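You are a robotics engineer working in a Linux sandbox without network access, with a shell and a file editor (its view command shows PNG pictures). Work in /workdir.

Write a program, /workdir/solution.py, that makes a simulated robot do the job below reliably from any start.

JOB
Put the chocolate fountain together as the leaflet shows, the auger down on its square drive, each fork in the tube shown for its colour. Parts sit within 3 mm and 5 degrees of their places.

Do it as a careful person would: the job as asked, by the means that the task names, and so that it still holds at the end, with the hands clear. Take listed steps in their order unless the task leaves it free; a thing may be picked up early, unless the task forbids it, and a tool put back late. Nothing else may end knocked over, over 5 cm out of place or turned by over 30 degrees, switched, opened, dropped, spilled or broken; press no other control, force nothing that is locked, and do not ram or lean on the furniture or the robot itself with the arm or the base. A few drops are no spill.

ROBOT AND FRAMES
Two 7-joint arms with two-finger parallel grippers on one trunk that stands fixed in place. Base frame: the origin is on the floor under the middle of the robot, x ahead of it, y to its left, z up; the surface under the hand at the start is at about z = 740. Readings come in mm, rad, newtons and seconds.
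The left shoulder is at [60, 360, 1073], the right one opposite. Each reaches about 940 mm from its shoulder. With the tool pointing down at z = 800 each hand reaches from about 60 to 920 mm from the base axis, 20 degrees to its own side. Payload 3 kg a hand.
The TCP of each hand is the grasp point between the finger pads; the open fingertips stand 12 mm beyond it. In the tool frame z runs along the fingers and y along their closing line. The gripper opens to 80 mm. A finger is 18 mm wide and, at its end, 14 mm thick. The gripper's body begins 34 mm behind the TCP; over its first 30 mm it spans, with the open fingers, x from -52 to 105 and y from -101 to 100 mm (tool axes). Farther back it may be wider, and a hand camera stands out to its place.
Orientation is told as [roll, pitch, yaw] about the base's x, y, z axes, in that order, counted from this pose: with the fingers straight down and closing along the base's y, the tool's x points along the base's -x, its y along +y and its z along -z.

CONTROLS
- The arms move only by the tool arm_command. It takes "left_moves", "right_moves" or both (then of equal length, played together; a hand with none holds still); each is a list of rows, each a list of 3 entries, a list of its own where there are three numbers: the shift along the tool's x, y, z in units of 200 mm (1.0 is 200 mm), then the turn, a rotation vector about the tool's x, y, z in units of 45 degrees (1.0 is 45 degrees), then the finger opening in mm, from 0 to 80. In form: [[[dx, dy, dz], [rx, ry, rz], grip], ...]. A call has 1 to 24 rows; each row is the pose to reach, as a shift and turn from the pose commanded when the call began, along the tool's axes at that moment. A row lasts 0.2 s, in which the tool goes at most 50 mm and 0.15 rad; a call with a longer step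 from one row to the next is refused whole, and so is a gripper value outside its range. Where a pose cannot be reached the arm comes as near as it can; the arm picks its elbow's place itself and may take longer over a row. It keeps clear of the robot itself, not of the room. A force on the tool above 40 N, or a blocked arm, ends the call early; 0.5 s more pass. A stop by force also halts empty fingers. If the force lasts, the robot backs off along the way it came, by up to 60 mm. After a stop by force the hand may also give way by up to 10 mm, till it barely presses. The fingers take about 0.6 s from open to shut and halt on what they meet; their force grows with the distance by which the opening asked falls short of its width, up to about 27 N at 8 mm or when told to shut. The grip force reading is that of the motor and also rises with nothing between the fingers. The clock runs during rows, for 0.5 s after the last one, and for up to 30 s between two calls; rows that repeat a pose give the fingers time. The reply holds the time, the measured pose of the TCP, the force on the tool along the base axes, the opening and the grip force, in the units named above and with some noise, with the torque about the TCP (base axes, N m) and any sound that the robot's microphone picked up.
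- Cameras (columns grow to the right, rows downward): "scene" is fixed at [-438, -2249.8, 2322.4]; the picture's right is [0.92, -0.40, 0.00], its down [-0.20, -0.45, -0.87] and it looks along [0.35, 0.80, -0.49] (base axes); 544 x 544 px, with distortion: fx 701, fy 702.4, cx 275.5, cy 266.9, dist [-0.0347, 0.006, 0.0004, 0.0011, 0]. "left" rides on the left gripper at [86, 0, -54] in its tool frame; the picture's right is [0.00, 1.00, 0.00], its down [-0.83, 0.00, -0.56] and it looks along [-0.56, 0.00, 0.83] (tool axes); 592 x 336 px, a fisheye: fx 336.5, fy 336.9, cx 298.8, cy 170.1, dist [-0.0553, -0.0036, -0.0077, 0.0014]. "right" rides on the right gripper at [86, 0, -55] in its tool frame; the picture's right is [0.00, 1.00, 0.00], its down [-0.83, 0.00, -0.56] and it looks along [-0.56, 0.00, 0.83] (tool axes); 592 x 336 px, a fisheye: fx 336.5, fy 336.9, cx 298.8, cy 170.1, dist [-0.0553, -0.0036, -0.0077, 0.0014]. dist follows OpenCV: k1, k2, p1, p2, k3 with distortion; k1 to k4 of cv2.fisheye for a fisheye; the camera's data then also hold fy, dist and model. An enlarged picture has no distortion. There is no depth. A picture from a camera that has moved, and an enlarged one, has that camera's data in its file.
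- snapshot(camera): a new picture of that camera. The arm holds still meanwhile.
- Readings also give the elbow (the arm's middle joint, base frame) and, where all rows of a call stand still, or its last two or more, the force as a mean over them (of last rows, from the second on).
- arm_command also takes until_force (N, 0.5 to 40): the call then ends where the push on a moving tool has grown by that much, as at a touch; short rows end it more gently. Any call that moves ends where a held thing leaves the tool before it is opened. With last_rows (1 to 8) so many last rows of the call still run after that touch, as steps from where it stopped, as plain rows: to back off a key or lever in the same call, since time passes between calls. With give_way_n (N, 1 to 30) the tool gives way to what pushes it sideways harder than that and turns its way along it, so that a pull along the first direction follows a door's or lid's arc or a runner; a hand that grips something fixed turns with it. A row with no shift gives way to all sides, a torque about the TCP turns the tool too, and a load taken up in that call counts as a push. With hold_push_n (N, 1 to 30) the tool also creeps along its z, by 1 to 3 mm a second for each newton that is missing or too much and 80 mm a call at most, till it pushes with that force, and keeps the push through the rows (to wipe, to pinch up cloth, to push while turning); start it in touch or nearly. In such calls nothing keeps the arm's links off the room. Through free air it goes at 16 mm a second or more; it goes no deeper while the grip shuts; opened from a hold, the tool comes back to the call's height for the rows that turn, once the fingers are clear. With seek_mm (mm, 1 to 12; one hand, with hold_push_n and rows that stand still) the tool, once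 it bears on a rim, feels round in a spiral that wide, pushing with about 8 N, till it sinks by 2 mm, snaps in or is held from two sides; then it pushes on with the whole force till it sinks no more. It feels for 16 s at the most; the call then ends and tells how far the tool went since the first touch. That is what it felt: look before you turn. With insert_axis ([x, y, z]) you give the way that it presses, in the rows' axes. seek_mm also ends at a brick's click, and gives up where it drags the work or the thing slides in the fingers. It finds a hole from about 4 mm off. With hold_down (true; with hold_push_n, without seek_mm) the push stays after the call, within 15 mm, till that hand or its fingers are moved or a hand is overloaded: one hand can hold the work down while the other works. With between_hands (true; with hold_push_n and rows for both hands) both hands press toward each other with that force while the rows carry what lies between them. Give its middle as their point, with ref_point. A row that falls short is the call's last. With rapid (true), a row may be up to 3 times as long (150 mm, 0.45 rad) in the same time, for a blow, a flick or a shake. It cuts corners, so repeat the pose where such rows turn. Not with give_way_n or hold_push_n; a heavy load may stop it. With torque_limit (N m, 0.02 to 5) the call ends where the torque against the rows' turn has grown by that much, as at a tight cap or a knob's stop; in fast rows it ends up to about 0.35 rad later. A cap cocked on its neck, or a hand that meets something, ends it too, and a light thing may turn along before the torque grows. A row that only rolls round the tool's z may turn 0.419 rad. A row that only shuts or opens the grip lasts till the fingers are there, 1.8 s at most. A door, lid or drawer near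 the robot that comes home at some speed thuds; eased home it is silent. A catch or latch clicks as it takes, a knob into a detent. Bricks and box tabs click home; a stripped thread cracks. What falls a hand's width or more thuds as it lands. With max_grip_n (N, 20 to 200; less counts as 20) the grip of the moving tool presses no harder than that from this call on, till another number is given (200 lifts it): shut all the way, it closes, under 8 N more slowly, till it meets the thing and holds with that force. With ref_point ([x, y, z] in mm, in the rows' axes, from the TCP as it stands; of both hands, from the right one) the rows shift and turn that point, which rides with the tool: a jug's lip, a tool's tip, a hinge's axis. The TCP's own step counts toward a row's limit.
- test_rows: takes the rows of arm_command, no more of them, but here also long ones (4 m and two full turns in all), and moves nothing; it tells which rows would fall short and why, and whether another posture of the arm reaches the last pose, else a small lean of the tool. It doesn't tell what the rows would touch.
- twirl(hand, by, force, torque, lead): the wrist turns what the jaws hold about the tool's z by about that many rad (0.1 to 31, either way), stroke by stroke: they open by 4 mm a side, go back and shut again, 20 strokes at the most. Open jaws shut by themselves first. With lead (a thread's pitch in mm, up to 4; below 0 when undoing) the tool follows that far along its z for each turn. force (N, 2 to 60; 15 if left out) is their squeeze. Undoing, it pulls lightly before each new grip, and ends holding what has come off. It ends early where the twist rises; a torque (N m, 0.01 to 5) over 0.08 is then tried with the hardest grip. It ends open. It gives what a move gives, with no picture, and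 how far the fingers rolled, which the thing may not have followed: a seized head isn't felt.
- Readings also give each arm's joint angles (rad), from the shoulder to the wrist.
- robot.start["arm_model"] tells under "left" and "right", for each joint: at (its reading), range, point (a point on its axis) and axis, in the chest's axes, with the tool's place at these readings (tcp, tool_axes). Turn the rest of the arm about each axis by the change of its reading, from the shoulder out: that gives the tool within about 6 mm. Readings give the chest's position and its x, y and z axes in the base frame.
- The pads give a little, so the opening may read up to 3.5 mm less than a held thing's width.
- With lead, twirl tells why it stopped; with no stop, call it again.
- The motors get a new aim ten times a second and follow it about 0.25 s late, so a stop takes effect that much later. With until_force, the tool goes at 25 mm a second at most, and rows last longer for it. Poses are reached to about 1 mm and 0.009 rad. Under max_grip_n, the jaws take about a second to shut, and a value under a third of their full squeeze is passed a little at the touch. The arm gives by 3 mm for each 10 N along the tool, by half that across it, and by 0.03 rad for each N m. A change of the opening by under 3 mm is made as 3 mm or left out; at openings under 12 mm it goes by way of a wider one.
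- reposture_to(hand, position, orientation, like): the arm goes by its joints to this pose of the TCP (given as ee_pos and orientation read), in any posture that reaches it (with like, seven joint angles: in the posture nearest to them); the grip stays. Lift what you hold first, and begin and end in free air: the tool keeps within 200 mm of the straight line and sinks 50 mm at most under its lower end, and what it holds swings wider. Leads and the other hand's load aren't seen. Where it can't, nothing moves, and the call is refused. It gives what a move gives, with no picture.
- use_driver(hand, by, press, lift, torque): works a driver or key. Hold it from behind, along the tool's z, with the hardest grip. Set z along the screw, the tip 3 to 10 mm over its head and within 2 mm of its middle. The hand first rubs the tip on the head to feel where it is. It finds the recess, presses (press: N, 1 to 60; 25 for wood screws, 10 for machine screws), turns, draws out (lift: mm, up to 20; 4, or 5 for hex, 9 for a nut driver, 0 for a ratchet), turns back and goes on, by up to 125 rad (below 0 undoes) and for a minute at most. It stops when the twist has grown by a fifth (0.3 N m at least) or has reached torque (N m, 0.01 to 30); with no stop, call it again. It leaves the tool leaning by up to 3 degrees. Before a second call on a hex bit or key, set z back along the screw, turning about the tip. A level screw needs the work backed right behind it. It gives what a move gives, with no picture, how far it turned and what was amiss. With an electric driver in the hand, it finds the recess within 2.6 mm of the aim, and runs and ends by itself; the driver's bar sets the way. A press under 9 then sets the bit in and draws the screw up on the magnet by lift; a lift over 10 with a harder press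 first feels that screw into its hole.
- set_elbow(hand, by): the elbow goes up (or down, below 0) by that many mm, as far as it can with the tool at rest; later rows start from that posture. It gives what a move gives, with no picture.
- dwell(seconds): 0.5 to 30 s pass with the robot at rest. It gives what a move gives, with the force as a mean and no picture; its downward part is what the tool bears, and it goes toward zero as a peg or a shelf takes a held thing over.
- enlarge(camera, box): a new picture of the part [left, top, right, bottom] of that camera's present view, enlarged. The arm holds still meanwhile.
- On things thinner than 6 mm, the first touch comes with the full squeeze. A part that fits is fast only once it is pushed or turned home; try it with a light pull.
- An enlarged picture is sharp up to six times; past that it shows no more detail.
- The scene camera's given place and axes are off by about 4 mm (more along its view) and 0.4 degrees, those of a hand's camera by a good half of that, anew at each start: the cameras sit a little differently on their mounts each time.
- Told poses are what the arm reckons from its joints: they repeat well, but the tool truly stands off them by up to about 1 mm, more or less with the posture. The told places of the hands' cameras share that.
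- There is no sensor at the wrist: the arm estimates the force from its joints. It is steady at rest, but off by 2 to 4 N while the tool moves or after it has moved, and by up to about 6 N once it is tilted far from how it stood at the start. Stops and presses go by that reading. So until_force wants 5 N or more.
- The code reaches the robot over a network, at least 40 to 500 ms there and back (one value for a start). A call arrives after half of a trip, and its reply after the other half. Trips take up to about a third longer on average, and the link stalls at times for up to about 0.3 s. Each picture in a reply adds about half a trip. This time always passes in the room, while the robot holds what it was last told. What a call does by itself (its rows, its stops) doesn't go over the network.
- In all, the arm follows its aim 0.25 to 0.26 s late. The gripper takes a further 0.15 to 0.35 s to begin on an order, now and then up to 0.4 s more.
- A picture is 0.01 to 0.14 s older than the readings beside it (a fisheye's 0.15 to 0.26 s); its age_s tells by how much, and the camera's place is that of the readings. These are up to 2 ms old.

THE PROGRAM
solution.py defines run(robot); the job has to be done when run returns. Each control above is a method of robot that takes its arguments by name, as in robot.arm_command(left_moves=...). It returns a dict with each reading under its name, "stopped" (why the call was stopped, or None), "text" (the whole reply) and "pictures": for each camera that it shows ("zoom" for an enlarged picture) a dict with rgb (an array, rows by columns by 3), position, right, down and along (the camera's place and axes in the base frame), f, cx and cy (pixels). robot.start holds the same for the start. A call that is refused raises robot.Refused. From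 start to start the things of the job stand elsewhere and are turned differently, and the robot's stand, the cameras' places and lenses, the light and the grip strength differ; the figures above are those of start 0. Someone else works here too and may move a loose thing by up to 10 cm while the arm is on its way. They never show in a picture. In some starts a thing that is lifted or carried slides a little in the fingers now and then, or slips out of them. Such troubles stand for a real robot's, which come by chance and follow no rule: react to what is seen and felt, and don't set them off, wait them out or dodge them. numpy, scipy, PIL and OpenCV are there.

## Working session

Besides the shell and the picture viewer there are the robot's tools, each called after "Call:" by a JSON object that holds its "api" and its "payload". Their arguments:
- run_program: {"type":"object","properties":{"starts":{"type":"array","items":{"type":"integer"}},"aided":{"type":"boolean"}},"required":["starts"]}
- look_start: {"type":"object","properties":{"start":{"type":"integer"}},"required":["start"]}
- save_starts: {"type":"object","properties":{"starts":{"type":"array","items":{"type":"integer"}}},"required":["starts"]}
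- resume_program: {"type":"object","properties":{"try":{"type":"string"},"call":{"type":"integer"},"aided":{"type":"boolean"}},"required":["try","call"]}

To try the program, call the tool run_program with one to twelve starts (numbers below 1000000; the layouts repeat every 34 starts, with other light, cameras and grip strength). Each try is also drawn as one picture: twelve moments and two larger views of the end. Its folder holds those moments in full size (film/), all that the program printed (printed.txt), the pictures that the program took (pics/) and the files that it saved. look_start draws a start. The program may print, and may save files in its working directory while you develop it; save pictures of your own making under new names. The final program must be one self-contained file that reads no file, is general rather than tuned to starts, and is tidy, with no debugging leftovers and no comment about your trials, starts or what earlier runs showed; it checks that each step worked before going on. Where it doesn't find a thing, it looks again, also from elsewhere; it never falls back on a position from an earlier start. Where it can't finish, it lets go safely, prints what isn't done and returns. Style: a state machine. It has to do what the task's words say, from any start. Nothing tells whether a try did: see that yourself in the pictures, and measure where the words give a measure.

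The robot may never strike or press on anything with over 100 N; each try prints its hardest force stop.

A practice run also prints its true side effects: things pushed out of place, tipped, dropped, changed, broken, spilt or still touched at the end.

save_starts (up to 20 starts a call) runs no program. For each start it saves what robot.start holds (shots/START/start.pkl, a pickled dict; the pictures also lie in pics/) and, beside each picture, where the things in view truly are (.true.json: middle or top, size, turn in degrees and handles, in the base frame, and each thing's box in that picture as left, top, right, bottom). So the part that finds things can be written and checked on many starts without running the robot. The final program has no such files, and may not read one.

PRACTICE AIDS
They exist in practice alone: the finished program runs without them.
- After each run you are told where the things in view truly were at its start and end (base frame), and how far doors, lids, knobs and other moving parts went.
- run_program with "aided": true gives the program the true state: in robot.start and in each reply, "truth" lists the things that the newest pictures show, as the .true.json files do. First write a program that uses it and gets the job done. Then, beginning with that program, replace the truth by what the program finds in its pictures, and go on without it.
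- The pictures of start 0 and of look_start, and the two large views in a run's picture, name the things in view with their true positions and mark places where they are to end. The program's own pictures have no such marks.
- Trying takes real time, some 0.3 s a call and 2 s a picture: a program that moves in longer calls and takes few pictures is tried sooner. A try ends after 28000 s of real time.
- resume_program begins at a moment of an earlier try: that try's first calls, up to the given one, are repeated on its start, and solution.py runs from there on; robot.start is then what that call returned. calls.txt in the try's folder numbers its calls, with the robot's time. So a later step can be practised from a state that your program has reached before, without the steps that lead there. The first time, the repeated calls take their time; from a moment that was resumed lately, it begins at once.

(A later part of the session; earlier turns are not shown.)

```bash
cd /workdir; cat src/d_survey.py src/e_space.py
```

```text
# -------------------------------------------------------------------------------------- survey

def find_base(plan, bare):
    """The base, by its housing or else by the basin on it. Its dark plate and its tubes tell its heading."""
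    axis, score = plan.peak(plan.score("base") if bare else plan.score("basin", STEPS[0][1] - KINDS["basin"].height))
    if score < 0.3:
        raise Trouble("the base is not in sight")
    dark = plan.share(12.0, lambda log: features(log)[..., 0] < plan.wood[0] - 0.6)
    turns = turned(np.arange(360.0))[:, :2, :2]

    def around(image, points):
        return plan.at(image, axis + np.array(points, float) @ turns.transpose(0, 2, 1)).mean(1)
    plate = around(dark, [(x, y) for x in (100, 112, 124, 136) for y in range(-74, 75, 12)])
    beyond = around(dark, [(x, y) for x in (100, 112, 124, 136) for y in (-90, 90)] + [(152, y) for y in range(-74, 75, 21)])
    tubes = around(cv2.dilate(plan.ring(7.0, TUBE_TOP), np.ones((5, 5))), TUBE_PLACES)
    return Thing("base", np.r_[axis, TABLE + KINDS["base"].height], turned(np.argmax(plate - 0.5 * beyond + tubes)))


def plan_distance(points, things):
    """How far places lie from the outlines of things, as seen from above."""
    least = np.full(points.shape[:-1], np.inf)
    for thing in things:
        for radius, low, high, *aside in thing.shape.body:
            a, b = (thing.foot[:2] + thing.axes[:2] @ np.r_[aside or (0, 0), z] for z in (low, high))
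            share = np.clip(dot(points - a, b - a) / max(dot(b - a, b - a), 1.0), 0, 1)
            least = np.minimum(least, norm(points - a - share[..., None] * (b - a)) - radius)
    return least


def find_parts(plan, kinds, known):
    """Upright parts of these kinds, the plainest first, each beside what is known by then."""
    found, gaps = [], plan_distance(plan.grid, known)
    for kind in sorted(kinds, key=("basin", "large", "pot", "crown", "riser", "small", "medium").index):
        score = plan.score(kind)
        if kind == "pot":
            blue = plan.share(25.0, lambda log: features(log)[..., 1] < plan.wood[1] - 0.75)
            score = score * np.minimum(1, 3 * cv2.GaussianBlur(blue.astype(np.float32), (0, 0), 12 / plan.step))
        radius = max(body[0] for body in KINDS[kind].body)
        place, peak = plan.peak(score * (gaps > radius - 10))
        if peak > 0.28:
            found.append(Thing(kind, np.r_[place, TABLE + KINDS[kind].height]))
            gaps = np.minimum(gaps, plan_distance(plan.grid, found[-1:]))
    return found


def lying_fork(colour, middle, yaw, bed):
    """A fork with the middle of its handle at this place and height, and its tines along yaw."""
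    return Thing("fork", np.r_[middle[:2], TABLE + bed] - HANDLE_LENGTH / 2 * heading(yaw), frame_about(-heading(yaw), UP), colour)


def find_forks(plan, colours, known):
    """Lying forks, by the coloured strips of their handles. They are taken to point away from the robot."""
    found, free = [], plan_distance(plan.grid, known) > 0
    for colour in colours:
        share = plan.share(19.0, lambda log: tint(log, colour) > 0.1) * free
        strips = []
        for outline in cv2.findContours((share > 0.4).astype(np.uint8), cv2.RETR_EXTERNAL, cv2.CHAIN_APPROX_NONE)[0]:
            a, b, c, _ = plan.low + plan.step * cv2.boxPoints(cv2.minAreaRect(outline))[:, ::-1]
            short, long = sorted((b - a, c - b), key=norm)
            strips.append((np.hypot((norm(long) - HANDLE_LENGTH) / 25, (norm(short) - 14) / 12), (a + c) / 2, wrap(bearing(long), 180)))
        misfit, middle, yaw = min(strips, key=lambda strip: strip[0], default=(np.inf, None, None))
        if misfit < 1.3:
            found.append(lying_fork(colour, middle, yaw, FORK_BEDS[0]))
    return found


def leaflet_marks(feet):
    """Where the plan's four marks stand, over these points of the leaflet's lower edge."""
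    lean = np.radians(LEAFLET_LEAN)
    return feet[..., None, :] + MARKS_UP[:, None] * np.array([np.sin(lean), 0, np.cos(lean)])


def read_marks(view, low, high):
    """The colours of the plan's marks from the top down, the point of the lower edge under them, and a score."""
    x, y = np.meshgrid(*(np.arange(a, b, 0.8) for a, b in zip(low, high)))
    feet = np.stack([x.ravel(), y.ravel(), np.full(x.size, TABLE)], -1)
    pixels = view.project(leaflet_marks(feet)).transpose(1, 0, 2)
    near, around = (cv2.GaussianBlur(hue(view.log), (0, 0), size * view.scale(feet.mean(0))) for size in (1.0, 7.0))
    spots, tints = sampled((near - around) * view.open[..., None], pixels), {}
    for colour, value in COLOURS.items():
        way = unit(np.subtract(value, NEUTRALS["steel"]))
        tints[colour] = spots @ way - np.abs(spots @ [-way[1], way[0]])
    scores = {order: np.min([tints[colour][row] for row, colour in enumerate(order)], 0) for order in itertools.permutations(COLOURS)}
    order = max(scores, key=lambda option: scores[option].max())
    return order, feet[scores[order].argmax()], float(scores[order].max())


def solve_mount(sightings, base):
    """From pairs of a view and the base as it shows there: the camera's shift and turn on its mount, and the base."""
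    marks = np.array([(0, 0, 0), *((*place, TUBE_TOP - base.shape.height) for place in TUBE_PLACES)])
    pixels = [view.project(seen.top + marks @ seen.axes.T) for view, seen in sightings]

    def gaps(values):
        points = base.top + values[6:9] + marks @ (turned(values[9]) @ base.axes).T
        rows = [values / [2.5, 2.5, 4, 0.25, 0.25, 0.25, 50, 50, 0.6, 20]]
        for (view, _), seen in zip(sightings, pixels):
            view.remount(values[:6])
            rows.append((view.project(points) - seen).ravel() / view.scale(base.top) / 0.4)
        return np.concatenate(rows)
    values = least_squares(gaps, np.zeros(10), loss="soft_l1").x
    return values[:6], base.at(base.top + np.r_[values[6:8], 0], turned(values[9]) @ base.axes)


class Room:
    """The table with its walls, the leaflet's stand, and the things on it that are no part of the job."""

    STRANGE_HEIGHT, SHELF_HEIGHT, SHELF_DEPTH = 112.0, 480.0, 260.0

    def __init__(self, plan, things, marks_foot):
        self.plan = Plan(plan.views, plan.low - 100, plan.grid[-1, -1] + 100, 4.0)
        self.leaflet = marks_foot[:2] + [0, MARKS_ASIDE]
        self.far = self.leaflet[0] + LEAFLET_DEPTH
        x, y = np.moveaxis(self.plan.grid, -1, 0)

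        def not_wood(log):
            bright, warm, green = np.moveaxis(features(log) - plan.wood, -1, 0)
            return ((np.abs(warm) > 0.33) | (np.abs(green) > 0.09) | (bright < -1.0)) & (log.max(-1) < np.log(245))
        other, raised = self.plan.share(0.0, not_wood), self.plan.share(35.0, not_wood)
        covered = (plan_distance(self.plan.grid, things) < 0).astype(np.uint8)
        ours = cv2.fillConvexPoly(np.zeros_like(covered), cv2.convexHull(cv2.findNonZero(covered)), 1) > 0

        walled = np.median(other[(x[:, 0] > x[ours].min()) & (x[:, 0] < x[ours].max() - 60)], 0) > 0.5
        walled = (minimum_filter1d(walled, 8, origin=-4) & (y[0] > y[ours].max() - 8)) | (y[0] > y[ours].max() + 150)
        self.left = max(y[0, walled.argmax()] if walled.any() else y.max(), y[ours].max()) + 4

        beside = (spread(ours, 4.0) > 25) & (y < self.left - 60) & (x < self.leaflet[0] - 30) & (x > x[ours].min())
        strange = cv2.morphologyEx((beside & (other > 0.5) & (raised > 0.4)).astype(np.uint8), cv2.MORPH_OPEN, np.ones((3, 3)))
        self.strange = spread(strange > 0, 4.0)
        table = ours | (self.plan.share(0.0, lambda log: ~not_wood(log)) > 0.45)
        self.inland = spread(cv2.morphologyEx(table.astype(np.uint8), cv2.MORPH_CLOSE, np.ones((5, 5))) == 0, 4.0)

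    def distance(self, points):
        x, y, z = np.moveaxis(points, -1, 0)
        z, lean = z - TABLE, np.radians(LEAFLET_LEAN)
        shelf = np.hypot(np.maximum(self.far - self.SHELF_DEPTH - x, 0), np.maximum(self.SHELF_HEIGHT - z, 0))
        leaflet = np.max([(self.leaflet[0] - x) * np.cos(lean) + z * np.sin(lean), np.abs(y - self.leaflet[1]) - LEAFLET_WIDTH / 2,
                          z - LEAFLET_LENGTH * np.cos(lean)], 0)
        strange = np.hypot(self.plan.at(self.strange, points), np.maximum(z - self.STRANGE_HEIGHT, 0))
        return np.min([z + 8, self.far - x, self.left - y, shelf, leaflet - 4, strange], 0)


def spread(mask, step):
    """For each place of a plan, how far it lies from the mask."""
    return np.minimum(cv2.distanceTransform((~mask).astype(np.uint8), cv2.DIST_L2, 5) * step, 1000.0)


# ---------------------------------------------------------------------------------- free space

# Balls (x, y, z, radius) in the tool's axes that enclose a hand with its camera, and one finger from its pad out.
HAND_BALLS = np.array([*((x, y, -45, 12) for x in (-11, 11) for y in np.linspace(-93, 93, 9)),
                       *((0, y, z, 31) for z in (-68, -100) for y in np.linspace(-78, 78, 5)),
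                       (-38, 0, -56, 22), (-38, 0, -76, 22), (95, 0, -68, 21), (65, 0, -85, 12), (40, 0, -92, 16),
                       (0, -62, -130, 38), (0, 62, -130, 38), *((0, 0, z, 50) for z in (-135, -180, -220, -262))], float)
FINGER_BALLS = np.array([*itertools.product((-5, 5), (4, 10), (8, 0), (4,)), (0, 16, -20, 11)], float)

# Balls around wrist and forearm: how far toward the elbow, how far aside, and their radius.
ARM_BALLS = np.array([(0, -5, 54), (0, 40, 52), (0, 85, 54), (60, 102, 32), (100, 100, 30), (140, 90, 34),
                      (185, 45, 52), (235, 0, 60), (300, 0, 62), (384, 0, 85)], float)
AMPLE, CRUISE = 25.0, TABLE + 250.0


def finger_balls(opening):
    one = FINGER_BALLS + np.multiply.outer(opening, [0, 0.5, 0, 0])[..., None, :]
    return np.concatenate([one, one * [1, -1, 1, 1]], -2)


def carried(poses, balls):
    """Balls of the tool's axes, in the base frame for each pose."""
    centres = poses[..., None, :3] + balls[..., :3] @ np.swapaxes(tool_axes(poses), -1, -2)
    return np.concatenate([centres, np.broadcast_to(balls[..., 3:], centres.shape[:-1] + (1,))], -1)


def arm_state(hand, poses):
    """With the elbow up: balls around the forearm, and by how much (mm or degrees) the joints stay off their limits."""
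    x, y, z = np.moveaxis(tool_axes(poses), -1, 0)
    flange = poses[..., :3] - 207 * z
    out = unit(flange - shoulder(hand))
    for _ in range(7):
        wrist = flange - 88 * out
        span, line = norm(wrist - shoulder(hand)), unit(wrist - shoulder(hand))
        above = unit(UP - line * line[..., 2:])
        d = np.clip(span, 100, 719)[..., None]
        bend = np.arccos((392.8 ** 2 + d * d - 326.6 ** 2) / (2 * 392.8 * d)) + 0.2116
        fore = np.cos(bend) * line - np.sin(bend) * above
        out = unit(fore - z * dot(fore, z)[..., None])
    pivot = np.cross(z, out)
    twist = np.degrees(np.arccos(np.clip(dot(np.cross(line, above), pivot), -1, 1)))
    flex = np.degrees(np.arccos(np.clip(dot(fore, z), -1, 1)))
    plain = bearing(line) - poses[..., 3]
    roll = SIDE[hand] * (plain + wrap(np.degrees(np.arctan2(dot(out, y), -dot(out, x))) - plain))
    slack = np.min([714 - span, span - 250, 145 - twist, 2 * flex - 16, 165 - flex, 204 - roll, roll + 114], 0)
    centres = wrist[..., None, :] - ARM_BALLS[:, :1] * fore[..., None, :] + ARM_BALLS[:, 1:2] * SIDE[hand] * pivot[..., None, :]
    return np.concatenate([centres, np.broadcast_to(ARM_BALLS[:, 2:], centres.shape[:-1] + (1,))], -1), slack


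def whole_arm(hand, poses, balls):
    return np.concatenate([carried(poses, balls), arm_state(hand, poses)[0]], -2)


def gap_between(balls, others):
    gaps = norm(balls[..., :, None, :3] - others[..., None, :, :3]) - balls[..., :, None, 3] - others[..., None, :, 3]
    return gaps.min((-1, -2))


def effort(change):
    """The length of a move, with a turn counted as the way of the hand's far corners."""
    return np.hypot(norm(change[..., :3]), 2.0 * norm(change[..., 3:]))


def drawn_in(hand, pose):
    """The pose, moved toward its shoulder as far as the arm's reach asks for."""
    options = shifted(pose, np.arange(0, 300, 15)[:, None] * heading(bearing(shoulder(hand) - pose[:3])))
    return options[np.argmax(arm_state(hand, options)[1] > 10)]


class Space:
    """What an arm must keep off: things, the room and the balls of the other arm."""

    def __init__(self, things, room, other=None):
        self.things, self.room, self.other = things, room, other

    def gap(self, balls, skip=None):
        """The room around each set of balls, as far as it matters."""
        points = balls[..., :3]
        least = self.room.distance(points) if self.room else points[..., 2] - TABLE
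        for thing in self.things:
            near = norm(points - (thing.top + thing.foot) / 2) < balls[..., 3] + (220 if thing.kind == "base" else 160)
            if thing is not skip and near.any():
                least[near] = np.minimum(least[near], thing.distance(points[near]))
        least = (least - balls[..., 3]).min(-1)
        return least if self.other is None else np.minimum(least, gap_between(balls, self.other))

    def merit(self, hand, poses, opening, between=None):
        """How good poses are: the room around arm and fingers, less a toll near the joints' limits."""
        arm, slack = arm_state(hand, poses)
        able, merit = slack >= 0, slack - 500
        fingers = carried(poses[able], finger_balls(np.broadcast_to(opening, able.shape)[able]))
        room = np.minimum(self.gap(np.concatenate([carried(poses[able], HAND_BALLS), arm[able]], -2)), 6 * self.gap(fingers, between))
        merit[able] = np.minimum(room, AMPLE) - 0.3 * np.maximum(20 - slack[able], 0)
        return merit

    def route(self, hand, start, goal, balls, margin):
        """A short chain of straight moves from start to goal that keeps high where it can, or None."""
        nodes = [start, goal]
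        for end, lift, pull in itertools.product((start, goal), (45, 100, 170, 250, 330, 410), (0, 130)):
            nodes.append(drawn_in(hand, shifted(end, [-pull, 0, lift])))
        for end, x, y, z in itertools.product((start, goal), (430, 600), (100, 330), (1120, 1270)):
            nodes.append(np.r_[x, y * SIDE[hand], z, end[3:]])
        nodes = np.array(nodes)
        room, slack = self.gap(whole_arm(hand, nodes, balls)), arm_state(hand, nodes)[1]

        def free(i, j):
            poses = np.linspace(nodes[i], nodes[j], int(effort(nodes[j] - nodes[i]) / 12) + 2)
            wanted = np.minimum(room[0] + 0.15 * effort(poses - start), room[1] + 0.15 * effort(poses - goal)) - 2
            return (arm_state(hand, poses)[1].min() >= min(0.0, slack[:2].min() - 2)
                    and (self.gap(whole_arm(hand, poses, balls)) >= np.minimum(wanted, margin)).all())

        steps, low = nodes[:, None] - nodes, np.maximum(CRUISE - carried(nodes, balls)[..., 2].min(1), 0)
        cost = effort(steps) + 15 + norm(steps[..., :2]) * np.maximum(low[:, None], low) / 40
        cost[:, 2 + np.flatnonzero((room[2:] < min(margin, room[:2].min())) | (slack[2:] < 0))] = 0
        proven = set()
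        while True:
            before = dijkstra(cost, indices=0, return_predecessors=True)[1]
            if before[1] < 0:
                return None
            chain = [1]
            while chain[0]:
                chain.insert(0, before[chain[0]])
            for leg in zip(chain, chain[1:]):
                if leg not in proven and not free(*leg):
                    cost[leg] = 0
                    break
                proven.add(leg)
            else:
                return nodes[chain[1:]]


class Scene:
    """What is known of the table and of the work done."""

    def __init__(self):
        self.base = self.pot = self.room = self.rest = self.order = None
        self.loose, self.planted, self.built = [], [], 0

    def wanted(self):
        return [kind for kind, _ in STEPS[self.built:]]

    def wanted_forks(self):
        return [colour for colour in COLOURS if colour not in self.planted]

    def seat(self, step):
        kind, height = STEPS[step]
        return Thing(kind, np.r_[self.base.top[:2], TABLE + height], self.base.axes)

    def tower_top(self):
        """What the next part goes on."""
        return [self.base, *(self.seat(step) for step in range(self.built) if STEPS[step][0] in ("basin", "riser"))][-1]

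    def tube(self, colour):
        return Thing("tube", self.base.foot + self.base.axes @ np.r_[TUBE_PLACES[self.order.index(colour)], TUBE_TOP])

    def planted_fork(self, colour):
        return Thing("fork", self.tube(colour).top + HANDLE_LENGTH * UP, self.base.axes, colour)

    def in_pot(self, thing):
        return thing.at(self.pot.foot + (POT_FLOOR + thing.shape.height) * UP, AXES)

    def replace(self, old, new):
        self.loose = [thing for thing in self.loose if thing is not old] + ([new] if new else [])

    def things(self, step=None):
        """All that stands about now, or when the turn of a later step has come."""
        if not self.base:
            return []
        step = self.built if step is None else step
        used = set(self.wanted()) - {kind for kind, _ in STEPS[step:]}
        return [self.base, *([self.pot] if self.pot else []), *map(self.seat, range(step)), *map(self.planted_fork, self.planted),
                *(thing for thing in self.loose if thing.kind not in used)]

    def space(self, step=None, without=None, other=None):
        return Space([thing for thing in self.things(step) if thing is not without], self.room, other)

    def free_places(self, thing, hands):
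        """The thing, laid or stood on bare table in many ways, those with room and near these hands first."""
        others = [other for other in self.things() if other is not thing]
        spots = self.room.plan.grid[::5, ::5].reshape(-1, 2)
        radius = max(body[0] for body in thing.shape.body)
        ways = heading(np.arange(0.0, 360.0, 30.0)) if thing.lying else UP[None]
        points = spots[:, None, None] + (np.linspace(-0.5, 0.5, 5)[:, None] * thing.shape.height * ways[:, None])[..., :2]
        table = np.minimum(self.room.plan.at(self.room.inland, points), self.room.distance(np.insert(points, 2, TABLE + 60, -1)))
        gap = np.min([plan_distance(points, others), table + 10, norm(points - self.rest) - 90], 0).min(-1) - radius
        reach = np.max([norm(spots - shoulder(hand)[:2]) for hand in hands], 0)
        worth = np.where(gap > 18, np.minimum(gap, 60) - 0.2 * np.maximum(reach - 560, 0)[:, None], -np.inf)
        while worth.max() > -np.inf:
            spot, way = np.unravel_index(worth.argmax(), worth.shape)
            worth[norm(spots - spots[spot]) < 50, way] = -np.inf
            middle = np.r_[spots[spot], TABLE + (radius if thing.lying else thing.shape.height / 2)]
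            yield thing.at(middle + thing.shape.height / 2 * ways[way], frame_about(ways[way], UP) if thing.lying else AXES)
```

```bash
cd /workdir; cat src/f_plan.py src/g_rig.py
```

```text
# ------------------------------------------------------------------------------------ planning

# A hand takes thing with the pose pick and brings it to target, where the hand that holds it has the pose drop.
Errand = namedtuple("Errand", "score purpose thing hand pick opening target drop", defaults=[None] * 7)

YAWS = np.arange(-270.0, 271.0, 7.5)
WINDINGS = np.array([-360.0, 0.0, 360.0])
PITCHES = (0, 10, 17, 24, 30, 36, 42, 48, -8, -15)
SLIM_PITCHES = (0, -10, -20, -30, 10)
SKEWS = np.array([0, -6, 6, -12, 12, -20, 20, -30, 30, -40, 40, -50, 50], float)
POOR, FAIR, GOOD = -3.0, 8.0, 17.0

# Grips on a lying fork: how far below its top, the yaw from the way its top points, and the pitch.
GIVER_STYLES = list(itertools.product((50, 58), (0,), (0, -8, -15, 10, 20)))
ALL_STYLES = list(itertools.product((50, 58, 30, 9), (0, 180), (0, -8, -15, 10, 20, 30, 40, 46)))


def tip_reach(pitch):
    """How far the fingertips reach below the TCP."""
    return 12 * np.cos(np.radians(pitch)) + 9 * np.abs(np.sin(np.radians(pitch)))


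def top_grips(thing, yaws=YAWS, pitches=None):
    """Poses, by pitch and yaw, that hold an upright thing by its top."""
    pitches = np.array(pitches or (SLIM_PITCHES if thing.kind in SLIM else PITCHES), float)[:, None]
    return pose_of(thing.top + (tip_reach(pitches) - thing.shape.depth)[..., None] * UP, yaws, pitches)


def side_grips(thing, styles, skews):
    """Poses, by style and then by skew and winding, that hold a lying thing with the tips just clear of its bed."""
    depth, flip, pitch = np.array(styles, float).T[..., None]
    tcp = thing.top - depth[..., None] * thing.up + (tip_reach(pitch) - thing.shape.width / 2 + 1)[..., None] * UP
    return pose_of(tcp, wrap(bearing(thing.up) + flip) + np.add.outer(skews, WINDINGS).ravel(), pitch)


def squared(thing, pose):
    """A lying thing as it lies once the fingers have shut on it."""
    return thing.at(thing.top - pose[:3]).out_of(pose[:3], turned(wrap(pose[3] - bearing(thing.up), 180)))


def regripped(pose, thing, seen):
    """The pose for a thing, moved to where the thing has been seen."""
    if not thing.lying:
        return shifted(pose, seen.top - thing.top)
    turn = wrap(bearing(seen.up) - bearing(thing.up))
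    return pose_of(seen.top + turned(turn) @ (pose[:3] - thing.top), pose[3] + turn, pose[4])


def release_opening(thing):
    return thing.shape.width + (7 if thing.kind == "fork" else 14)


def rate(space, hand, poses, opening, lift, between=None):
    """The merit of the worst pose on the way to and from each of these, less a toll for awkward ones."""
    way = np.stack([poses, backed(poses), shifted(poses, lift / 2 * UP), shifted(poses, lift * UP)])
    winding = np.abs(poses[..., 3] - bearing(poses[..., :3] - shoulder(hand)))
    return space.merit(hand, way, opening, between).min(0) - np.maximum(0.12 * poses[..., 4], -0.3 * poses[..., 4]) - 0.01 * winding


def picks(space, hand, thing, styles=None):
    """Poses in which a hand may take a thing, their openings and their ratings."""
    if not thing.lying:
        poses, opening = top_grips(thing), min(thing.shape.width + 22, 80)
        return poses, np.full(len(YAWS), opening), rate(space, hand, poses, opening, lift_off(thing), thing)
    poses, skews = side_grips(thing, styles, SKEWS), np.repeat(SKEWS, len(WINDINGS))
    openings = thing.shape.width / np.cos(np.radians(skews)) + 18 * np.abs(np.tan(np.radians(skews))) + 9
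    ratings, balls = rate(space, hand, poses, openings, lift_off(thing), thing) - 0.2 * np.abs(skews), thing.balls()
    for share in (0.5, 1.0):
        swung = poses[..., None, :3] + (balls[:, :3] - poses[..., None, :3]) @ turned(-share * skews)
        swung = np.concatenate([swung, np.broadcast_to(balls[:, 3:], swung.shape[:-1] + (1,))], -1)
        ratings = np.where(skews == 0, ratings, np.minimum(ratings, 4 * space.gap(swung, thing)))
    return poses, openings, ratings


def lift_off(thing):
    """How far a thing is lifted straight up before it travels."""
    return KINDS["pot"].height + 10 if thing.kind in SLIM and not thing.lying else 30.0


def entry(scene, step):
    """How far over its seat a part's foot is clear of the tower."""
    summit = max([KINDS["base"].height + 15, *(height for _, height in STEPS[:step])])
    return TABLE + summit + 12 - scene.seat(step).foot[2]


def matched(purpose, thing, hand, taking, target, drops, ratings):
    """The best errand whose pick and drop are of one style."""
    poses, openings, takes = taking
    scores = np.minimum(takes.max(1), ratings.max(1))
    style = np.argmax(scores + 0.1 * (takes.max(1) + ratings.max(1)))
    way = takes[style].argmax()
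    return Errand(scores[style], purpose, thing, hand, poses[style, way], openings[way], target, drops[style, ratings[style].argmax()])


def plan_seat(scene, thing, step, instead=None):
    """The errand that seats a part as this step. instead: the same part at the place that it will have left."""
    space, target, options = scene.space(step, instead), scene.seat(step), []
    space.things += [thing] * (instead is not None)
    drops = top_grips(target)
    for hand in HANDS:
        ratings = rate(space, hand, drops, release_opening(thing), entry(scene, step) + 20)
        if thing.kind == "auger":
            ratings = np.minimum(ratings, minimum_filter1d(space.merit(hand, drops, release_opening(thing)), 15, axis=1))
        options.append(matched("seat", thing, hand, picks(space, hand, thing), target, drops, ratings))
    return best(options)


def plan_aside(scene, thing, later, users=()):
    """The errand that puts a thing on the table where later(thing), the score of its next errand, is good."""
    space, options = scene.space(), [Errand(-np.inf)]
    for hand in HANDS:
        taking = picks(space, hand, thing, ALL_STYLES)
        enough = min(taking[2].max(), GOOD)
        for place in itertools.islice(scene.free_places(thing, (hand, *users)), 60 if enough > POOR else 0):
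            if best(options).score >= enough:
                break
            drops = side_grips(place, ALL_STYLES, [0.0]) if thing.lying else top_grips(place)
            option = matched("aside", thing, hand, taking, place, drops,
                             rate(scene.space(without=thing), hand, drops, release_opening(thing), 40.0))
            if option.score > best(options).score:
                options.append(option._replace(score=min(option.score, later(place))))
    return best(options)


def plan_planting(scene, colour, hand):
    """The rating and the pose in which a hand best lets go of a fork in its tube, square to the base if it can."""
    target = scene.planted_fork(colour)
    aslant = np.add.outer(np.arange(-60.0, 61.0, 10.0), WINDINGS).ravel()
    poses = top_grips(target, bearing(-target.axes[:, 0]) + aslant)
    ratings = rate(scene.space(), hand, poses, release_opening(target), target.shape.height - HANDLE_LENGTH + 30)
    ratings -= 8 * (wrap(aslant) != 0) + 0.05 * np.abs(wrap(aslant))
    return ratings.max(), poses.reshape(-1, 5)[ratings.argmax()]


def plan_fork(scene, fork, taker, instead=None):
    """The errand in which the other hand takes a lying fork and hands it to the taker."""
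    space = scene.space(without=instead)
    poses, openings, ratings = picks(space, OTHER[taker], fork, GIVER_STYLES)
    style, way = np.unravel_index(ratings.argmax(), ratings.shape)
    return Errand(ratings.max(), "hand over", fork, OTHER[taker], poses[style, way], openings[way], scene.planted_fork(fork.colour))


def next_part(scene, moved):
    """The errand for the next step, or first one that saves a part which would be hard to take in its turn."""
    waiting, errands = sorted(scene.loose, key=lambda thing: norm(thing.top[:2] - scene.base.top[:2])), []
    for step in range(scene.built, len(STEPS)):
        thing = next((thing for thing in waiting if thing.kind == STEPS[step][0]), None)
        if thing is None:
            if step == scene.built:
                raise Trouble(f"the {scene.seat(step).name} is not in sight")
            continue
        waiting.remove(thing)
        errands.append(plan_seat(scene, thing, step))
        if errands[-1].score < FAIR and thing.kind != "auger" and moved[thing.kind] < 3:
            aside = plan_aside(scene, thing, lambda place: plan_seat(scene, place, step, thing).score)
            if aside.score > max(errands[-1].score + 4, POOR):
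                return aside
    return errands[0]


def next_fork(scene, moved):
    """The best errand for any of the forks: to its tube, or else to where the giving hand can take it."""
    direct, staged = [], []
    forks = [thing for thing in scene.loose if thing.kind == "fork"]
    if not forks:
        raise Trouble(f"the {scene.wanted_forks()[0]} fork is not in sight")
    plantings = {(fork, taker): plan_planting(scene, fork.colour, taker) for fork in forks for taker in HANDS}
    for (fork, taker), (rating, drop) in plantings.items():
        errand = plan_fork(scene, fork, taker)
        direct.append(errand._replace(score=min(errand.score, rating), drop=drop))
    for (fork, taker), (rating, _) in sorted(plantings.items(), key=lambda item: -item[1][0]):
        if best(direct + staged).score < min(FAIR, rating - 4) and moved[fork.colour] < 3:
            aside = plan_aside(scene, fork, lambda place: plan_fork(scene, place, taker, fork).score, (OTHER[taker],))
            staged.append(aside._replace(score=min(aside.score, rating) - 4))
    return best(direct + staged)


def poses_for(load, target, yaws):
    """Poses in which a load, given in the tool's axes, stands or lies as target does."""
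    if target.lying:
        pitch = np.degrees(np.arctan(load.up[2] / load.up[0]))
        yaws = bearing(target.up) + 180 * (load.up[0] > 0) + WINDINGS
    else:
        pitch = np.degrees(np.arctan2(load.up[0], -load.up[2]))
    poses = pose_of(target.foot, yaws, pitch)
    return shifted(poses, -tool_axes(poses) @ load.foot)


def plan_meeting(scene, giver, load, pitch):
    """Where the giver holds its load upright, and the pose in which the other hand takes it by its top."""
    space, taker, options = scene.space(), OTHER[giver], []
    opening, yaws = load.shape.width + 22, SIDE[taker] * np.arange(0.0, 181.0, 15.0)
    hands = np.r_[HAND_BALLS, finger_balls(opening)]
    for top in itertools.product((360, 440, 520), (-140, -50, 50, 140), (1130, 1210)):
        upright = load.at(top, AXES)
        gives = poses_for(load, upright, yaws)
        takes = top_grips(upright, yaws - 180 * SIDE[taker], [pitch])[0]
        ways = np.stack([gives, backed(gives)]), np.stack([takes, backed(takes)])
        scores = np.min([*space.merit(giver, ways[0], opening), *space.merit(taker, ways[1], opening),
                         *gap_between(whole_arm(giver, ways[0], hands), whole_arm(taker, takes, hands)),
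                         np.full(len(yaws), space.gap(upright.balls()) - 15)], 0)
        slack = np.min([*arm_state(giver, ways[0])[1], *arm_state(taker, ways[1])[1]], 0)
        options += zip(scores + 0.05 * np.minimum(slack, 60), gives, takes)
    score, give, take = max(options, key=lambda option: option[0])
    if score < POOR:
        raise Trouble("the hands find no place to meet")
    return give, take


def look_poses(point, pitch, distance):
    """Poses of all yaws in which the camera looks at a point from a distance."""
    poses = pose_of(point, YAWS, pitch)
    return shifted(poses, -tool_axes(poses) @ (CAMERA + distance * SIGHT))


def plan_look(scene, point, distance):
    """The hand and the pose that best see a point."""
    poses = np.concatenate([look_poses(point, pitch, distance) for pitch in (20, 0)])
    ratings = {hand: rate(scene.space(), hand, poses, 80.0, 0.0) + 0.15 * poses[:, 4] for hand in HANDS}
    hand = max(HANDS, key=lambda side: ratings[side].max())
    return hand, poses[ratings[hand].argmax()]


def plan_sights(scene, hand):
    """Poses from which a hand's camera sees the base, from sides and ranges as different as can be."""
    poses = []
    for share, pitch, distance in ((0.0, 0, 240), (0.25, 25, 320), (0.5, 0, 210), (0.75, 25, 210), (1.0, 0, 290)):
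        options = look_poses(scene.base.top + scene.base.axes @ [62, 0, -6], pitch, distance)
        options = options[scene.space().merit(hand, options, 80.0) > 20]
        poses += [options[int(share * (len(options) - 1))]] if len(options) else []
    return poses


# ---------------------------------------------------------------------------------------- arms

class Rig:
    """The two arms with their cameras. load: what a hand holds, in its tool's axes."""

    def __init__(self, robot):
        self.robot, self.reply = robot, robot.start
        self.yaw = {hand: np.degrees(self.reply[hand + "_orientation"][2]) for hand in HANDS}
        self.grip = {hand: min(self.opening(hand), 80.0) for hand in HANDS}
        self.load = dict.fromkeys(HANDS)
        self.mount = {hand: np.zeros(6) for hand in HANDS}
        self.lens = {hand: self._view(hand, robot.start["pictures"][hand]) for hand in HANDS}

    def frame(self, hand):
        turn = Rotation.from_euler("xyz", self.reply[hand + "_orientation"]).as_matrix()
        return np.array(self.reply[hand + "_ee_pos"], float), turn * [-1, 1, -1]

    def pose(self, hand):
        tcp, axes = self.frame(hand)
        yaw = self.yaw[hand] + wrap(bearing(axes[:, 1]) - 90 - self.yaw[hand])
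        return pose_of(tcp, yaw, np.degrees(np.arctan2(axes[2, 0], -axes[2, 2])))

    def opening(self, hand):
        return float(self.reply[hand + "_opening"])

    def held(self, hand):
        return self.load[hand].out_of(*self.frame(hand))

    def hold(self, hand, thing):
        self.load[hand] = thing.into(*self.frame(hand))

    def balls(self, hand):
        fingers = finger_balls(max(self.opening(hand), self.grip[hand]))
        return np.concatenate([HAND_BALLS, fingers, *([self.load[hand].balls()] if self.load[hand] else [])])

    def _note(self, reply):
        self.reply = reply
        for hand, load in self.load.items():
            if load and self.opening(hand) < 0.5 * load.shape.width:
                self.load[hand] = None
                raise Trouble(f"the {load.name} has slipped out of the fingers")

    def _command(self, hand, rows, **limits):
        self._note(self.robot.arm_command(**{hand + "_moves": rows}, **limits))
        return bool(self.reply["stopped"])

    def move(self, hand, goal, pace=40.0, **limits):
        """A straight move that starts and ends softly. Tells whether it was stopped."""
        start, (tcp, axes) = self.pose(hand), self.frame(hand)
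        length = max(norm(goal[:3] - start[:3]) / pace, norm(goal[3:] - start[3:]) / 7.0)
        count = int(length) + (1 if length < 0.4 else 3)
        steps = np.minimum(np.minimum(np.arange(count) + 1, np.arange(count, 0, -1)), 3)
        poses = start + np.cumsum(steps)[:, None] / steps.sum() * (goal - start)
        for chunk in np.array_split(poses, 1 + count // 22):
            turns = Rotation.from_matrix(axes.T @ tool_axes(chunk)).as_rotvec(degrees=True) / 45
            rows = [[shift.tolist(), turn.tolist(), self.grip[hand]] for shift, turn in zip((chunk[:, :3] - tcp) @ axes / 200, turns)]
            self.yaw[hand], tcp, axes = chunk[-1, 3], chunk[-1, :3], tool_axes(chunk[-1])
            if self._command(hand, rows, **limits):
                return True
        return False

    def go(self, hand, goal, pace=40.0):
        if self.move(hand, goal, pace):
            raise Trouble(f"the {hand} arm was stopped: {self.reply['stopped']}")

    def raise_elbow(self, hand):
        """Undoes the roll of the upper arm, which builds up as the tool turns and swings the elbow aside."""
        for _ in range(2):
            joints = np.array(self.reply[hand + "_joint angles"], float)
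            if abs(joints[2]) > 0.16:
                joints[[0, 2]] += 1.25 * joints[2] * np.array([np.cos(joints[1]), -1])
                self._note(self.robot.reposture_to(hand=hand, position=self.reply[hand + "_ee_pos"],
                                                   orientation=self.reply[hand + "_orientation"], like=joints.tolist()))

    def settle(self, hand, goal):
        """Goes to a nearby pose as exactly as the arm can."""
        for _ in range(4):
            if effort(goal - self.pose(hand)) < 0.6:
                return
            self.go(hand, goal, 20.0)
        if effort(goal - self.pose(hand)) > 4:
            raise Trouble(f"the {hand} hand does not reach its place")

    def feel(self, hand, shift, force=8.0):
        """Moves slowly by a shift, till a touch at most. Tells whether there was one."""
        return self.move(hand, shifted(self.pose(hand), shift), 10.0, until_force=force)

    def fingers(self, hand, opening):
        self.grip[hand] = float(opening)
        self._command(hand, [[[0, 0, 0], [0, 0, 0], self.grip[hand]]])

    def shut_on(self, hand, thing):
        self.fingers(hand, 0)
        if abs(self.opening(hand) - thing.shape.width) > 4:
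            self.fingers(hand, min(thing.shape.width + 12, 80))
            raise Trouble(f"the fingers have not caught the {thing.name}")
        self.hold(hand, thing)

    def let_go(self, hand):
        """Opens a hand, and tells where its load is left."""
        thing, self.load[hand] = self.held(hand), None
        self.fingers(hand, release_opening(thing))
        return thing

    def look(self, hand, points=None, margin=15.0):
        """A picture at rest: an enlarged one that shows these points with a margin, or else the whole view."""
        self._note(self.robot.dwell(seconds=0.5))
        if points is not None:
            lens, (tcp, axes) = self.lens[hand], self.frame(hand)
            points = lens.tcp + (points - tcp) @ axes @ lens.tool.T
            size = np.array(lens.rgb.shape[1::-1])
            pixels = np.clip(lens.project(points), 0, size)
            half = np.ptp(pixels, axis=0).max() / 2
            if half < 0.6 * size.min():
                half = np.clip(half + margin * lens.scale(points.mean(0)), 46, size.min() / 2)
                middle = np.clip((pixels.min(0) + pixels.max(0)) / 2, half, size - half)
                box = [int(value) for value in np.r_[middle - half, middle + half]]
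                return self._view(hand, self.robot.enlarge(camera=hand, box=box)["pictures"]["zoom"])
        return self._view(hand, self.robot.snapshot(camera=hand)["pictures"][hand])

    def look_at(self, hand, *things, among=()):
        eye = carried(self.pose(hand), np.r_[CAMERA, 0][None])[0, :3]
        return self.look(hand, np.concatenate([thing.wire(eye, among)[0] for thing in things]))

    def _view(self, hand, picture):
        return View(picture, *self.frame(hand), self.opening(hand), self.mount[hand])
```

```bash
cd /workdir; cat src/h_job.py
```

```text
# ----------------------------------------------------------------------------------- close looks

PLAIN = 0.42


def fit_upright(view, thing, reach=16.0, among=()):
    """An upright thing that stands at a known height."""
    return fit(view, thing, AXES * [reach, reach, 0.3], among=among)


def fit_auger(view, auger, shifts, turns, pivot, among):
    """The auger, whichever way its flight is turned."""
    spun = [auger.at(auger.top, auger.axes @ turned(angle)) for angle in range(0, 360, 30)]
    return best(fit(view, option, shifts, [*turns, 18 * auger.up], pivot, among) for option in spun)


def fit_lying_fork(view, fork):
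    """A fork on its rest or on the table, pointing either way."""
    middle, yaw = fork.top - HANDLE_LENGTH / 2 * fork.up, bearing(-fork.up)
    options = [lying_fork(fork.colour, middle, yaw + flip, bed) for bed in FORK_BEDS for flip in (0, 180)]
    return best(fit(view, option, AXES * [10, 10, 0.5], [8 * UP], middle) for option in options)


def plain(found):
    if found.score < PLAIN:
        raise Trouble(f"the {found.thing.name} is not where it was")
    found.thing.inspected = True
    return found.thing


# ------------------------------------------------------------------------------------- the job

PARKED = {hand: np.array([400.0, 400.0 * SIDE[hand], 1150.0, 0.0, 0.0]) for hand in HANDS}
SURVEY_POSES = {"left": ((540, 380, 1100, 0, 25), (660, 330, 1080, 0, 0), (560, 100, 1100, 0, 15)),
                "right": ((540, -250, 1100, 0, 25), (660, -220, 1080, 0, 0), (660, -20, 1060, 0, -10))}
SURVEY_AREA = ((290, -500), (1060, 700))
LEAFLET_AREA = ((760, -300), (1000, 100))
ELSEWHERE = np.array([(0, 0, 0, 0, 0), (-30, 50, 30, 20, 0), (20, -50, 10, -20, 0), (-70, 0, 70, 0, -5)], float)
PECKS = np.array([0 * UP, 0 * UP, *(1.5 * heading(np.arange(0, 360, 90))), *(2.8 * heading(np.arange(30, 390, 60))),
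                  *(4.5 * heading(np.arange(0, 360, 45)))])
SEATED, DRIVE_HEIGHT = 6.0, 12.0


class Job:
    """The state machine: each state does one thing, checks it, and returns the next state."""

    MOST_TROUBLES = 7

    def __init__(self, robot):
        self.rig, self.scene = Rig(robot), Scene()
        self.errand = self.plan = self.meeting = None
        self.calibrated = False
        self.troubles, self.moved = Counter(), Counter()

    def run(self):
        state = self.survey
        while state:
            try:
                state = state()
            except (Trouble, self.rig.robot.Refused) as trouble:
                print(f"{state.__name__}: {trouble}")
                self.troubles[self.progress()] += 1
                state = self.recover if self.troubles[self.progress()] < self.MOST_TROUBLES else self.give_up

    def progress(self):
        return self.scene.built + len(self.scene.planted)

    # ------------------------------------------------------------------------------ finding out

    def survey(self):
        scene, views = self.scene, []
        for hand in HANDS:
            for pose in SURVEY_POSES[hand]:
                self.travel(hand, self.lookout(hand, pose))
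                views.append(self.rig.look(hand))
        plan = Plan(views, *SURVEY_AREA, 1.5)
        scene.base = find_base(plan, scene.built == 0)
        standing = [scene.base, *map(scene.seat, range(scene.built))]
        parts = find_parts(plan, ["pot", *(kind for kind in scene.wanted() if kind != "auger")], standing)
        forks = find_forks(plan, scene.wanted_forks(), standing + parts)
        scene.pot = next((part for part in parts if part.kind == "pot"), scene.pot)
        scene.loose = [part for part in parts if part.kind != "pot"] + forks
        if scene.pot and "auger" in scene.wanted():
            scene.loose.append(scene.in_pot(Thing("auger", UP)))
        if scene.room:
            return self.choose if self.calibrated else self.calibrate
        if not scene.pot or len(scene.loose) < len(STEPS) + len(COLOURS) - self.troubles[0]:
            raise Trouble("not all of the kit is in sight")
        self.plan, scene.rest = plan, np.mean([(fork.top + fork.foot)[:2] / 2 for fork in forks or parts], 0)
        return self.read_leaflet

    def read_leaflet(self):
        low, high = np.array(LEAFLET_AREA, float)
        corners = leaflet_marks(np.array([(x, y, TABLE) for x, y in itertools.product(*zip(low, high))]))
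        first, foot, _ = read_marks(self.rig.look("right", corners.reshape(-1, 3)), low, high)
        order, foot, score = read_marks(self.rig.look("right", leaflet_marks(foot), 30), foot[:2] - 15, foot[:2] + 15)
        if order != first or score < 0.3:
            raise Trouble("the leaflet's plan cannot be read")
        print("forks, from the base's +y to its -y:", ", ".join(order))
        self.scene.order, self.scene.room = order, Room(self.plan, self.scene.things(), foot)
        return self.calibrate

    def calibrate(self):
        """Finds how each hand's camera sits on its mount, from several sights of the base."""
        rig, scene = self.rig, self.scene
        for hand in reversed(HANDS):
            sightings, middle = [], scene.base.top + 62 * scene.base.axes[:, 0]
            for pose in plan_sights(scene, hand):
                self.travel(hand, pose, 80)
                view = rig.look_at(hand, scene.base)
                found = fit(view, scene.base, AXES * [10, 10, 8], [4 * UP], middle)
                found = fit(view, found.thing, AXES * 1.5, AXES * 1.0, middle)
                if found.score > PLAIN:
                    sightings.append((view, found.thing))
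            if len(sightings) < 3:
                raise Trouble(f"the {hand} camera has too few sights of the base")
            rig.mount[hand], scene.base = solve_mount(sightings, scene.base)
        self.calibrated = True
        return self.choose

    def choose(self):
        scene = self.scene
        if scene.wanted():
            self.errand = next_part(scene, self.moved)
        elif not scene.wanted_forks():
            return self.finish
        elif not all(thing.inspected for thing in scene.loose):
            return self.inspect_forks
        else:
            self.errand = next_fork(scene, self.moved)
        if self.errand.score < -40:
            raise Trouble("there is no way to take the next thing")
        return self.sight_tower if self.errand.purpose == "seat" else self.take

    def inspect_forks(self):
        scene = self.scene
        first = next(thing for thing in scene.loose if not thing.inspected)
        forks = [thing for thing in scene.loose if not thing.inspected and norm(thing.top - first.top) < 125]
        hand, pose = plan_look(scene, np.mean([(fork.top + fork.foot) / 2 for fork in forks], 0), 240)
        self.travel(hand, pose, 80)
        for fork in forks:
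            scene.replace(fork, plain(fit_lying_fork(self.rig.look_at(hand, fork), fork)))
        return self.choose

    def sight_tower(self):
        """Looks at what the part goes on, with the hand turned as it will be then."""
        scene, hand, top = self.scene, self.errand.hand, self.scene.tower_top()
        self.travel(hand, backed(self.errand.drop), 80)
        seen = plain(fit_upright(self.rig.look_at(hand, top, among=scene.things()), top, 10, scene.things()))
        scene.base = scene.base.at(np.r_[seen.top[:2], scene.base.top[2]])
        self.errand = self.errand._replace(target=scene.seat(scene.built))
        return self.take

    # -------------------------------------------------------------------------------- handling

    def take(self):
        rig, scene, errand = self.rig, self.scene, self.errand
        hand, thing, pose = errand.hand, errand.thing, errand.pick
        self.travel(hand, backed(pose), errand.opening)
        seen = self.inspect(hand, thing)
        scene.replace(thing, seen)
        if norm(seen.top - thing.top) > 14:
            return self.choose
        pose = regripped(pose, thing, seen)
        rig.settle(hand, backed(pose))
        if rig.feel(hand, pose[:3] - rig.pose(hand)[:3]):
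            raise Trouble(f"the hand has met something on its way to the {thing.name}")
        rig.shut_on(hand, squared(seen, rig.pose(hand)) if seen.lying else seen)
        scene.replace(seen, None)
        if thing.kind == "auger":
            rig.go(hand, shifted(rig.pose(hand), (seen.foot - seen.top) * [1, 1, 0]), 5.0)
            rig.hold(hand, seen.at(rig.held(hand).top, frame_about(UP, seen.axes[:, 0])))
        rig.go(hand, shifted(rig.pose(hand), lift_off(thing) * UP), 15.0)
        return {"seat": self.seat, "aside": self.put_aside, "hand over": self.hand_over}[errand.purpose]

    def inspect(self, hand, thing):
        """A loose thing, as it shows from close by."""
        if thing.kind == "fork":
            return plain(fit_lying_fork(self.rig.look_at(hand, thing), thing))
        if thing.kind == "auger":
            view = self.rig.look_at(hand, thing, self.scene.pot)
            self.scene.pot = plain(fit_upright(view, self.scene.pot))
            auger = self.scene.in_pot(thing)
            return plain(fit_auger(view, auger, AXES * [1.2, 1.2, 0.5], 5 * AXES[:2], auger.foot + 35 * UP, [self.scene.pot]))
        view = self.rig.look_at(hand, thing)
        kinds = TIERS if thing.kind in TIERS else [thing.kind]
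        found = best(fit_upright(view, Thing(kind, thing.foot + KINDS[kind].height * UP)) for kind in kinds)
        if found.thing.kind != thing.kind:
            raise Trouble(f"what was taken for the {thing.name} is the {found.thing.name}")
        return plain(found)

    def check_load(self, hand):
        """Finds how the load sits in the fingers now."""
        rig, held = self.rig, self.rig.held(hand)
        view, (tcp, axes) = rig.look_at(hand, held), rig.frame(hand)
        for slide, tilt in ((4, 3), (12, 9), (20, 25)):
            turns = [tilt * axes[:, 1], 1.5 * heading(rig.pose(hand)[3]), *[8 * held.up] * (held.kind == "auger")]
            found = fit(view, held, axes.T * [[slide], [1.5], [slide]], turns, tcp)
            if found.score > PLAIN + 0.1:
                break
        rig.hold(hand, plain(found))

    def bring(self, hand, target, clear, yaw):
        """Carries the load over its target and finds how it sits. Tells the yaw in which to let it down."""
        for spare in (25, 0):
            poses = poses_for(self.rig.load[hand], target, yaw + YAWS)
            ratings = rate(self.scene.space(), hand, poses, release_opening(target), clear + 20) - 0.1 * np.abs(poses[:, 3] - yaw)
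            pose = poses[ratings.argmax()]
            self.travel(hand, drawn_in(hand, shifted(pose, (clear + spare) * UP)))
            if target.lying or not spare:
                return pose[3]
            self.check_load(hand)

    def let_down(self, hand, target, yaw, height, force=8.0):
        """Lowers the load from a height over its target till it touches. Tells how high it stays."""
        poses = poses_for(self.rig.load[hand], target, np.array([yaw]))
        pose = poses[np.abs(poses[:, 3] - yaw).argmin()]
        self.rig.go(hand, shifted(self.rig.pose(hand), max(pose[2] + height - self.rig.pose(hand)[2], 0) * UP), 15.0)
        self.rig.settle(hand, shifted(pose, height * UP))
        self.rig.feel(hand, -(height + SEATED + 2) * UP, force)
        return self.rig.pose(hand)[2] - pose[2]

    def peck(self, hand, target, yaw, clear, rest=0.0):
        """Feels about till the load sinks to its target, or to rest over it. Tells how high it stays."""
        height = clear
        for count, offset in enumerate(PECKS):
            high = self.let_down(hand, target.at(target.top + offset), yaw, height)
            if -SEATED < high < rest + SEATED:
                return high
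            if high < 0 and count > 0:
                break
            height = min(high + 5, clear)
            if count % 6 == 0:
                self.rig.go(hand, shifted(self.rig.pose(hand), (clear - high) * UP), 15.0)
                self.check_load(hand)
                height = clear
        raise Trouble(f"the {target.name} does not go into its place")

    def leave(self, hand):
        """Lets go and draws back. Tells where the load is left."""
        thing = self.rig.let_go(hand)
        self.rig.go(hand, backed(self.rig.pose(hand)), 20.0)
        return thing

    def seat(self):
        hand, target, clear = self.errand.hand, self.errand.target, entry(self.scene, self.scene.built)
        yaw = self.bring(hand, target, clear, self.errand.drop[3])
        if self.peck(hand, target, yaw, clear, DRIVE_HEIGHT * (target.kind == "auger")) > SEATED:
            return self.turn_auger
        return self.check_seated

    def turn_auger(self):
        """Turns the auger step by step till its socket drops over the square drive."""
        hand, target = self.errand.hand, self.errand.target
        held, yaw = self.rig.held(hand), self.rig.pose(hand)[3]
        target = target.at(np.r_[held.foot[:2], target.top[2]])
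        square = wrap(bearing(target.axes[:, 0]) - bearing(held.axes[:, 0]), 90)
        for step in sorted(np.arange(-45, 45, 5.0), key=abs):
            if self.let_down(hand, target, yaw + wrap(square + step, 90), DRIVE_HEIGHT + 3, 6.0) < SEATED:
                return self.check_seated
        raise Trouble("the auger does not drop on its drive")

    def check_seated(self):
        hand, target = self.errand.hand, self.errand.target
        left = self.leave(hand)
        shown, among = target.at(target.top, frame_about(UP, left.axes[:, 0])), self.scene.things()
        found = fit(self.rig.look_at(hand, shown, among=among), shown, AXES * [4, 4, 14], among=among)
        if found.score < PLAIN - 0.1 or norm(found.thing.top - target.top) > 3.5:
            print(f"the {target.name} is not seen in its place")
        if target.kind == "fork":
            self.scene.planted.append(target.colour)
        else:
            self.scene.built += 1
        return self.choose

    def put_aside(self):
        hand, target = self.errand.hand, self.errand.target
        clear = KINDS["pot"].height + 10 if target.kind in SLIM and not target.lying else 15.0
        self.let_down(hand, target, self.bring(hand, target, clear, self.errand.drop[3]), clear, 6.0)
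        self.moved[target.colour or target.kind] += 1
        self.scene.replace(None, target.at(self.leave(hand).top))
        self.scene.loose[-1].inspected = True
        return self.choose

    def hand_over(self):
        rig, giver, taker = self.rig, self.errand.hand, OTHER[self.errand.hand]
        give, take = plan_meeting(self.scene, giver, rig.load[giver], self.errand.drop[4])
        self.travel(giver, give)
        self.travel(taker, backed(take), rig.load[giver].shape.width + 22, alone=False)
        held, (tcp, axes) = rig.held(giver), rig.frame(giver)
        found = fit(rig.look_at(taker, held), held, [8 * UP, 4 * heading(give[3]), 3 * axes[:, 1]], [5 * axes[:, 1], 2 * heading(give[3])], tcp)
        seen = plain(found)
        take = top_grips(seen, take[3], [take[4]])[0, 0]
        rig.settle(taker, backed(take))
        if rig.feel(taker, take[:3] - rig.pose(taker)[:3]):
            raise Trouble(f"the {taker} hand has met something on its way to the {seen.name}")
        rig.shut_on(taker, seen)
        rig.let_go(giver)
        rig.go(giver, backed(rig.pose(giver)), 20.0)
        self.errand = self.errand._replace(hand=taker)
        return self.plant

    def plant(self):
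        hand, colour = self.errand.hand, self.errand.thing.colour
        target, tube = self.scene.planted_fork(colour), self.scene.tube(colour)
        clear = target.shape.height - HANDLE_LENGTH + 10
        yaw = self.bring(hand, target, clear + 10, self.errand.drop[3])
        target = target.at(plain(fit_upright(self.rig.look_at(hand, tube), tube, 12)).top + HANDLE_LENGTH * UP)
        self.errand = self.errand._replace(target=target)
        self.peck(hand, target, yaw, clear)
        return self.check_seated

    # --------------------------------------------------------------------------- moving about

    def travel(self, hand, goal, opening=None, alone=True):
        """Takes a hand to a pose through free space; alone, with the other hand parked."""
        rig, other = self.rig, OTHER[hand]
        if alone and effort(rig.pose(other) - PARKED[other]) > 20:
            self.travel(other, PARKED[other], alone=False)
        space = self.scene.space(other=whole_arm(other, rig.pose(other), rig.balls(other)))
        for margin in (22.0, 10.0, 2.0):
            route = space.route(hand, rig.pose(hand), goal, rig.balls(hand), margin)
            if route is not None:
                break
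        else:
            raise Trouble(f"the {hand} hand finds no free way")
        for leg, end in enumerate(route):
            if opening is not None and leg == len(route) - 1:
                rig.grip[hand] = float(opening)
            start = rig.pose(hand)
            for pose in np.linspace(start, end, 2 + int(effort(end - start) / 330))[1:]:
                rig.go(hand, pose)
                if space.gap(whole_arm(hand, pose, rig.balls(hand))) > 15:
                    rig.raise_elbow(hand)
        if effort(goal - rig.pose(hand)) > 15:
            raise Trouble(f"the {hand} hand does not reach its place")

    def lookout(self, hand, pose):
        """A pose for a survey: another one after each trouble, and high enough."""
        options = shifted(pose + ELSEWHERE[sum(self.troubles.values()) % len(ELSEWHERE)], np.arange(0, 300, 20)[:, None] * UP)
        options = np.array([drawn_in(hand, option) for option in options])
        return options[np.argmax(self.scene.space().gap(whole_arm(hand, options, self.rig.balls(hand))) > 40)]

    # ---------------------------------------------------------------------------------- endings

    def recover(self):
        for hand in HANDS:
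            if self.rig.load[hand]:
                return self.give_up
            self.rig.fingers(hand, max(self.rig.opening(hand), 20))
            self.rig.go(hand, backed(self.rig.pose(hand), 30), 20.0)
        return self.survey

    def finish(self):
        for hand in HANDS:
            self.travel(hand, PARKED[hand], alone=False)
        print("the fountain is assembled")

    def give_up(self):
        print("not done:", ", ".join(self.scene.wanted() + [f"{colour} fork" for colour in self.scene.wanted_forks()]))


def run(robot):
    Job(robot).run()
```

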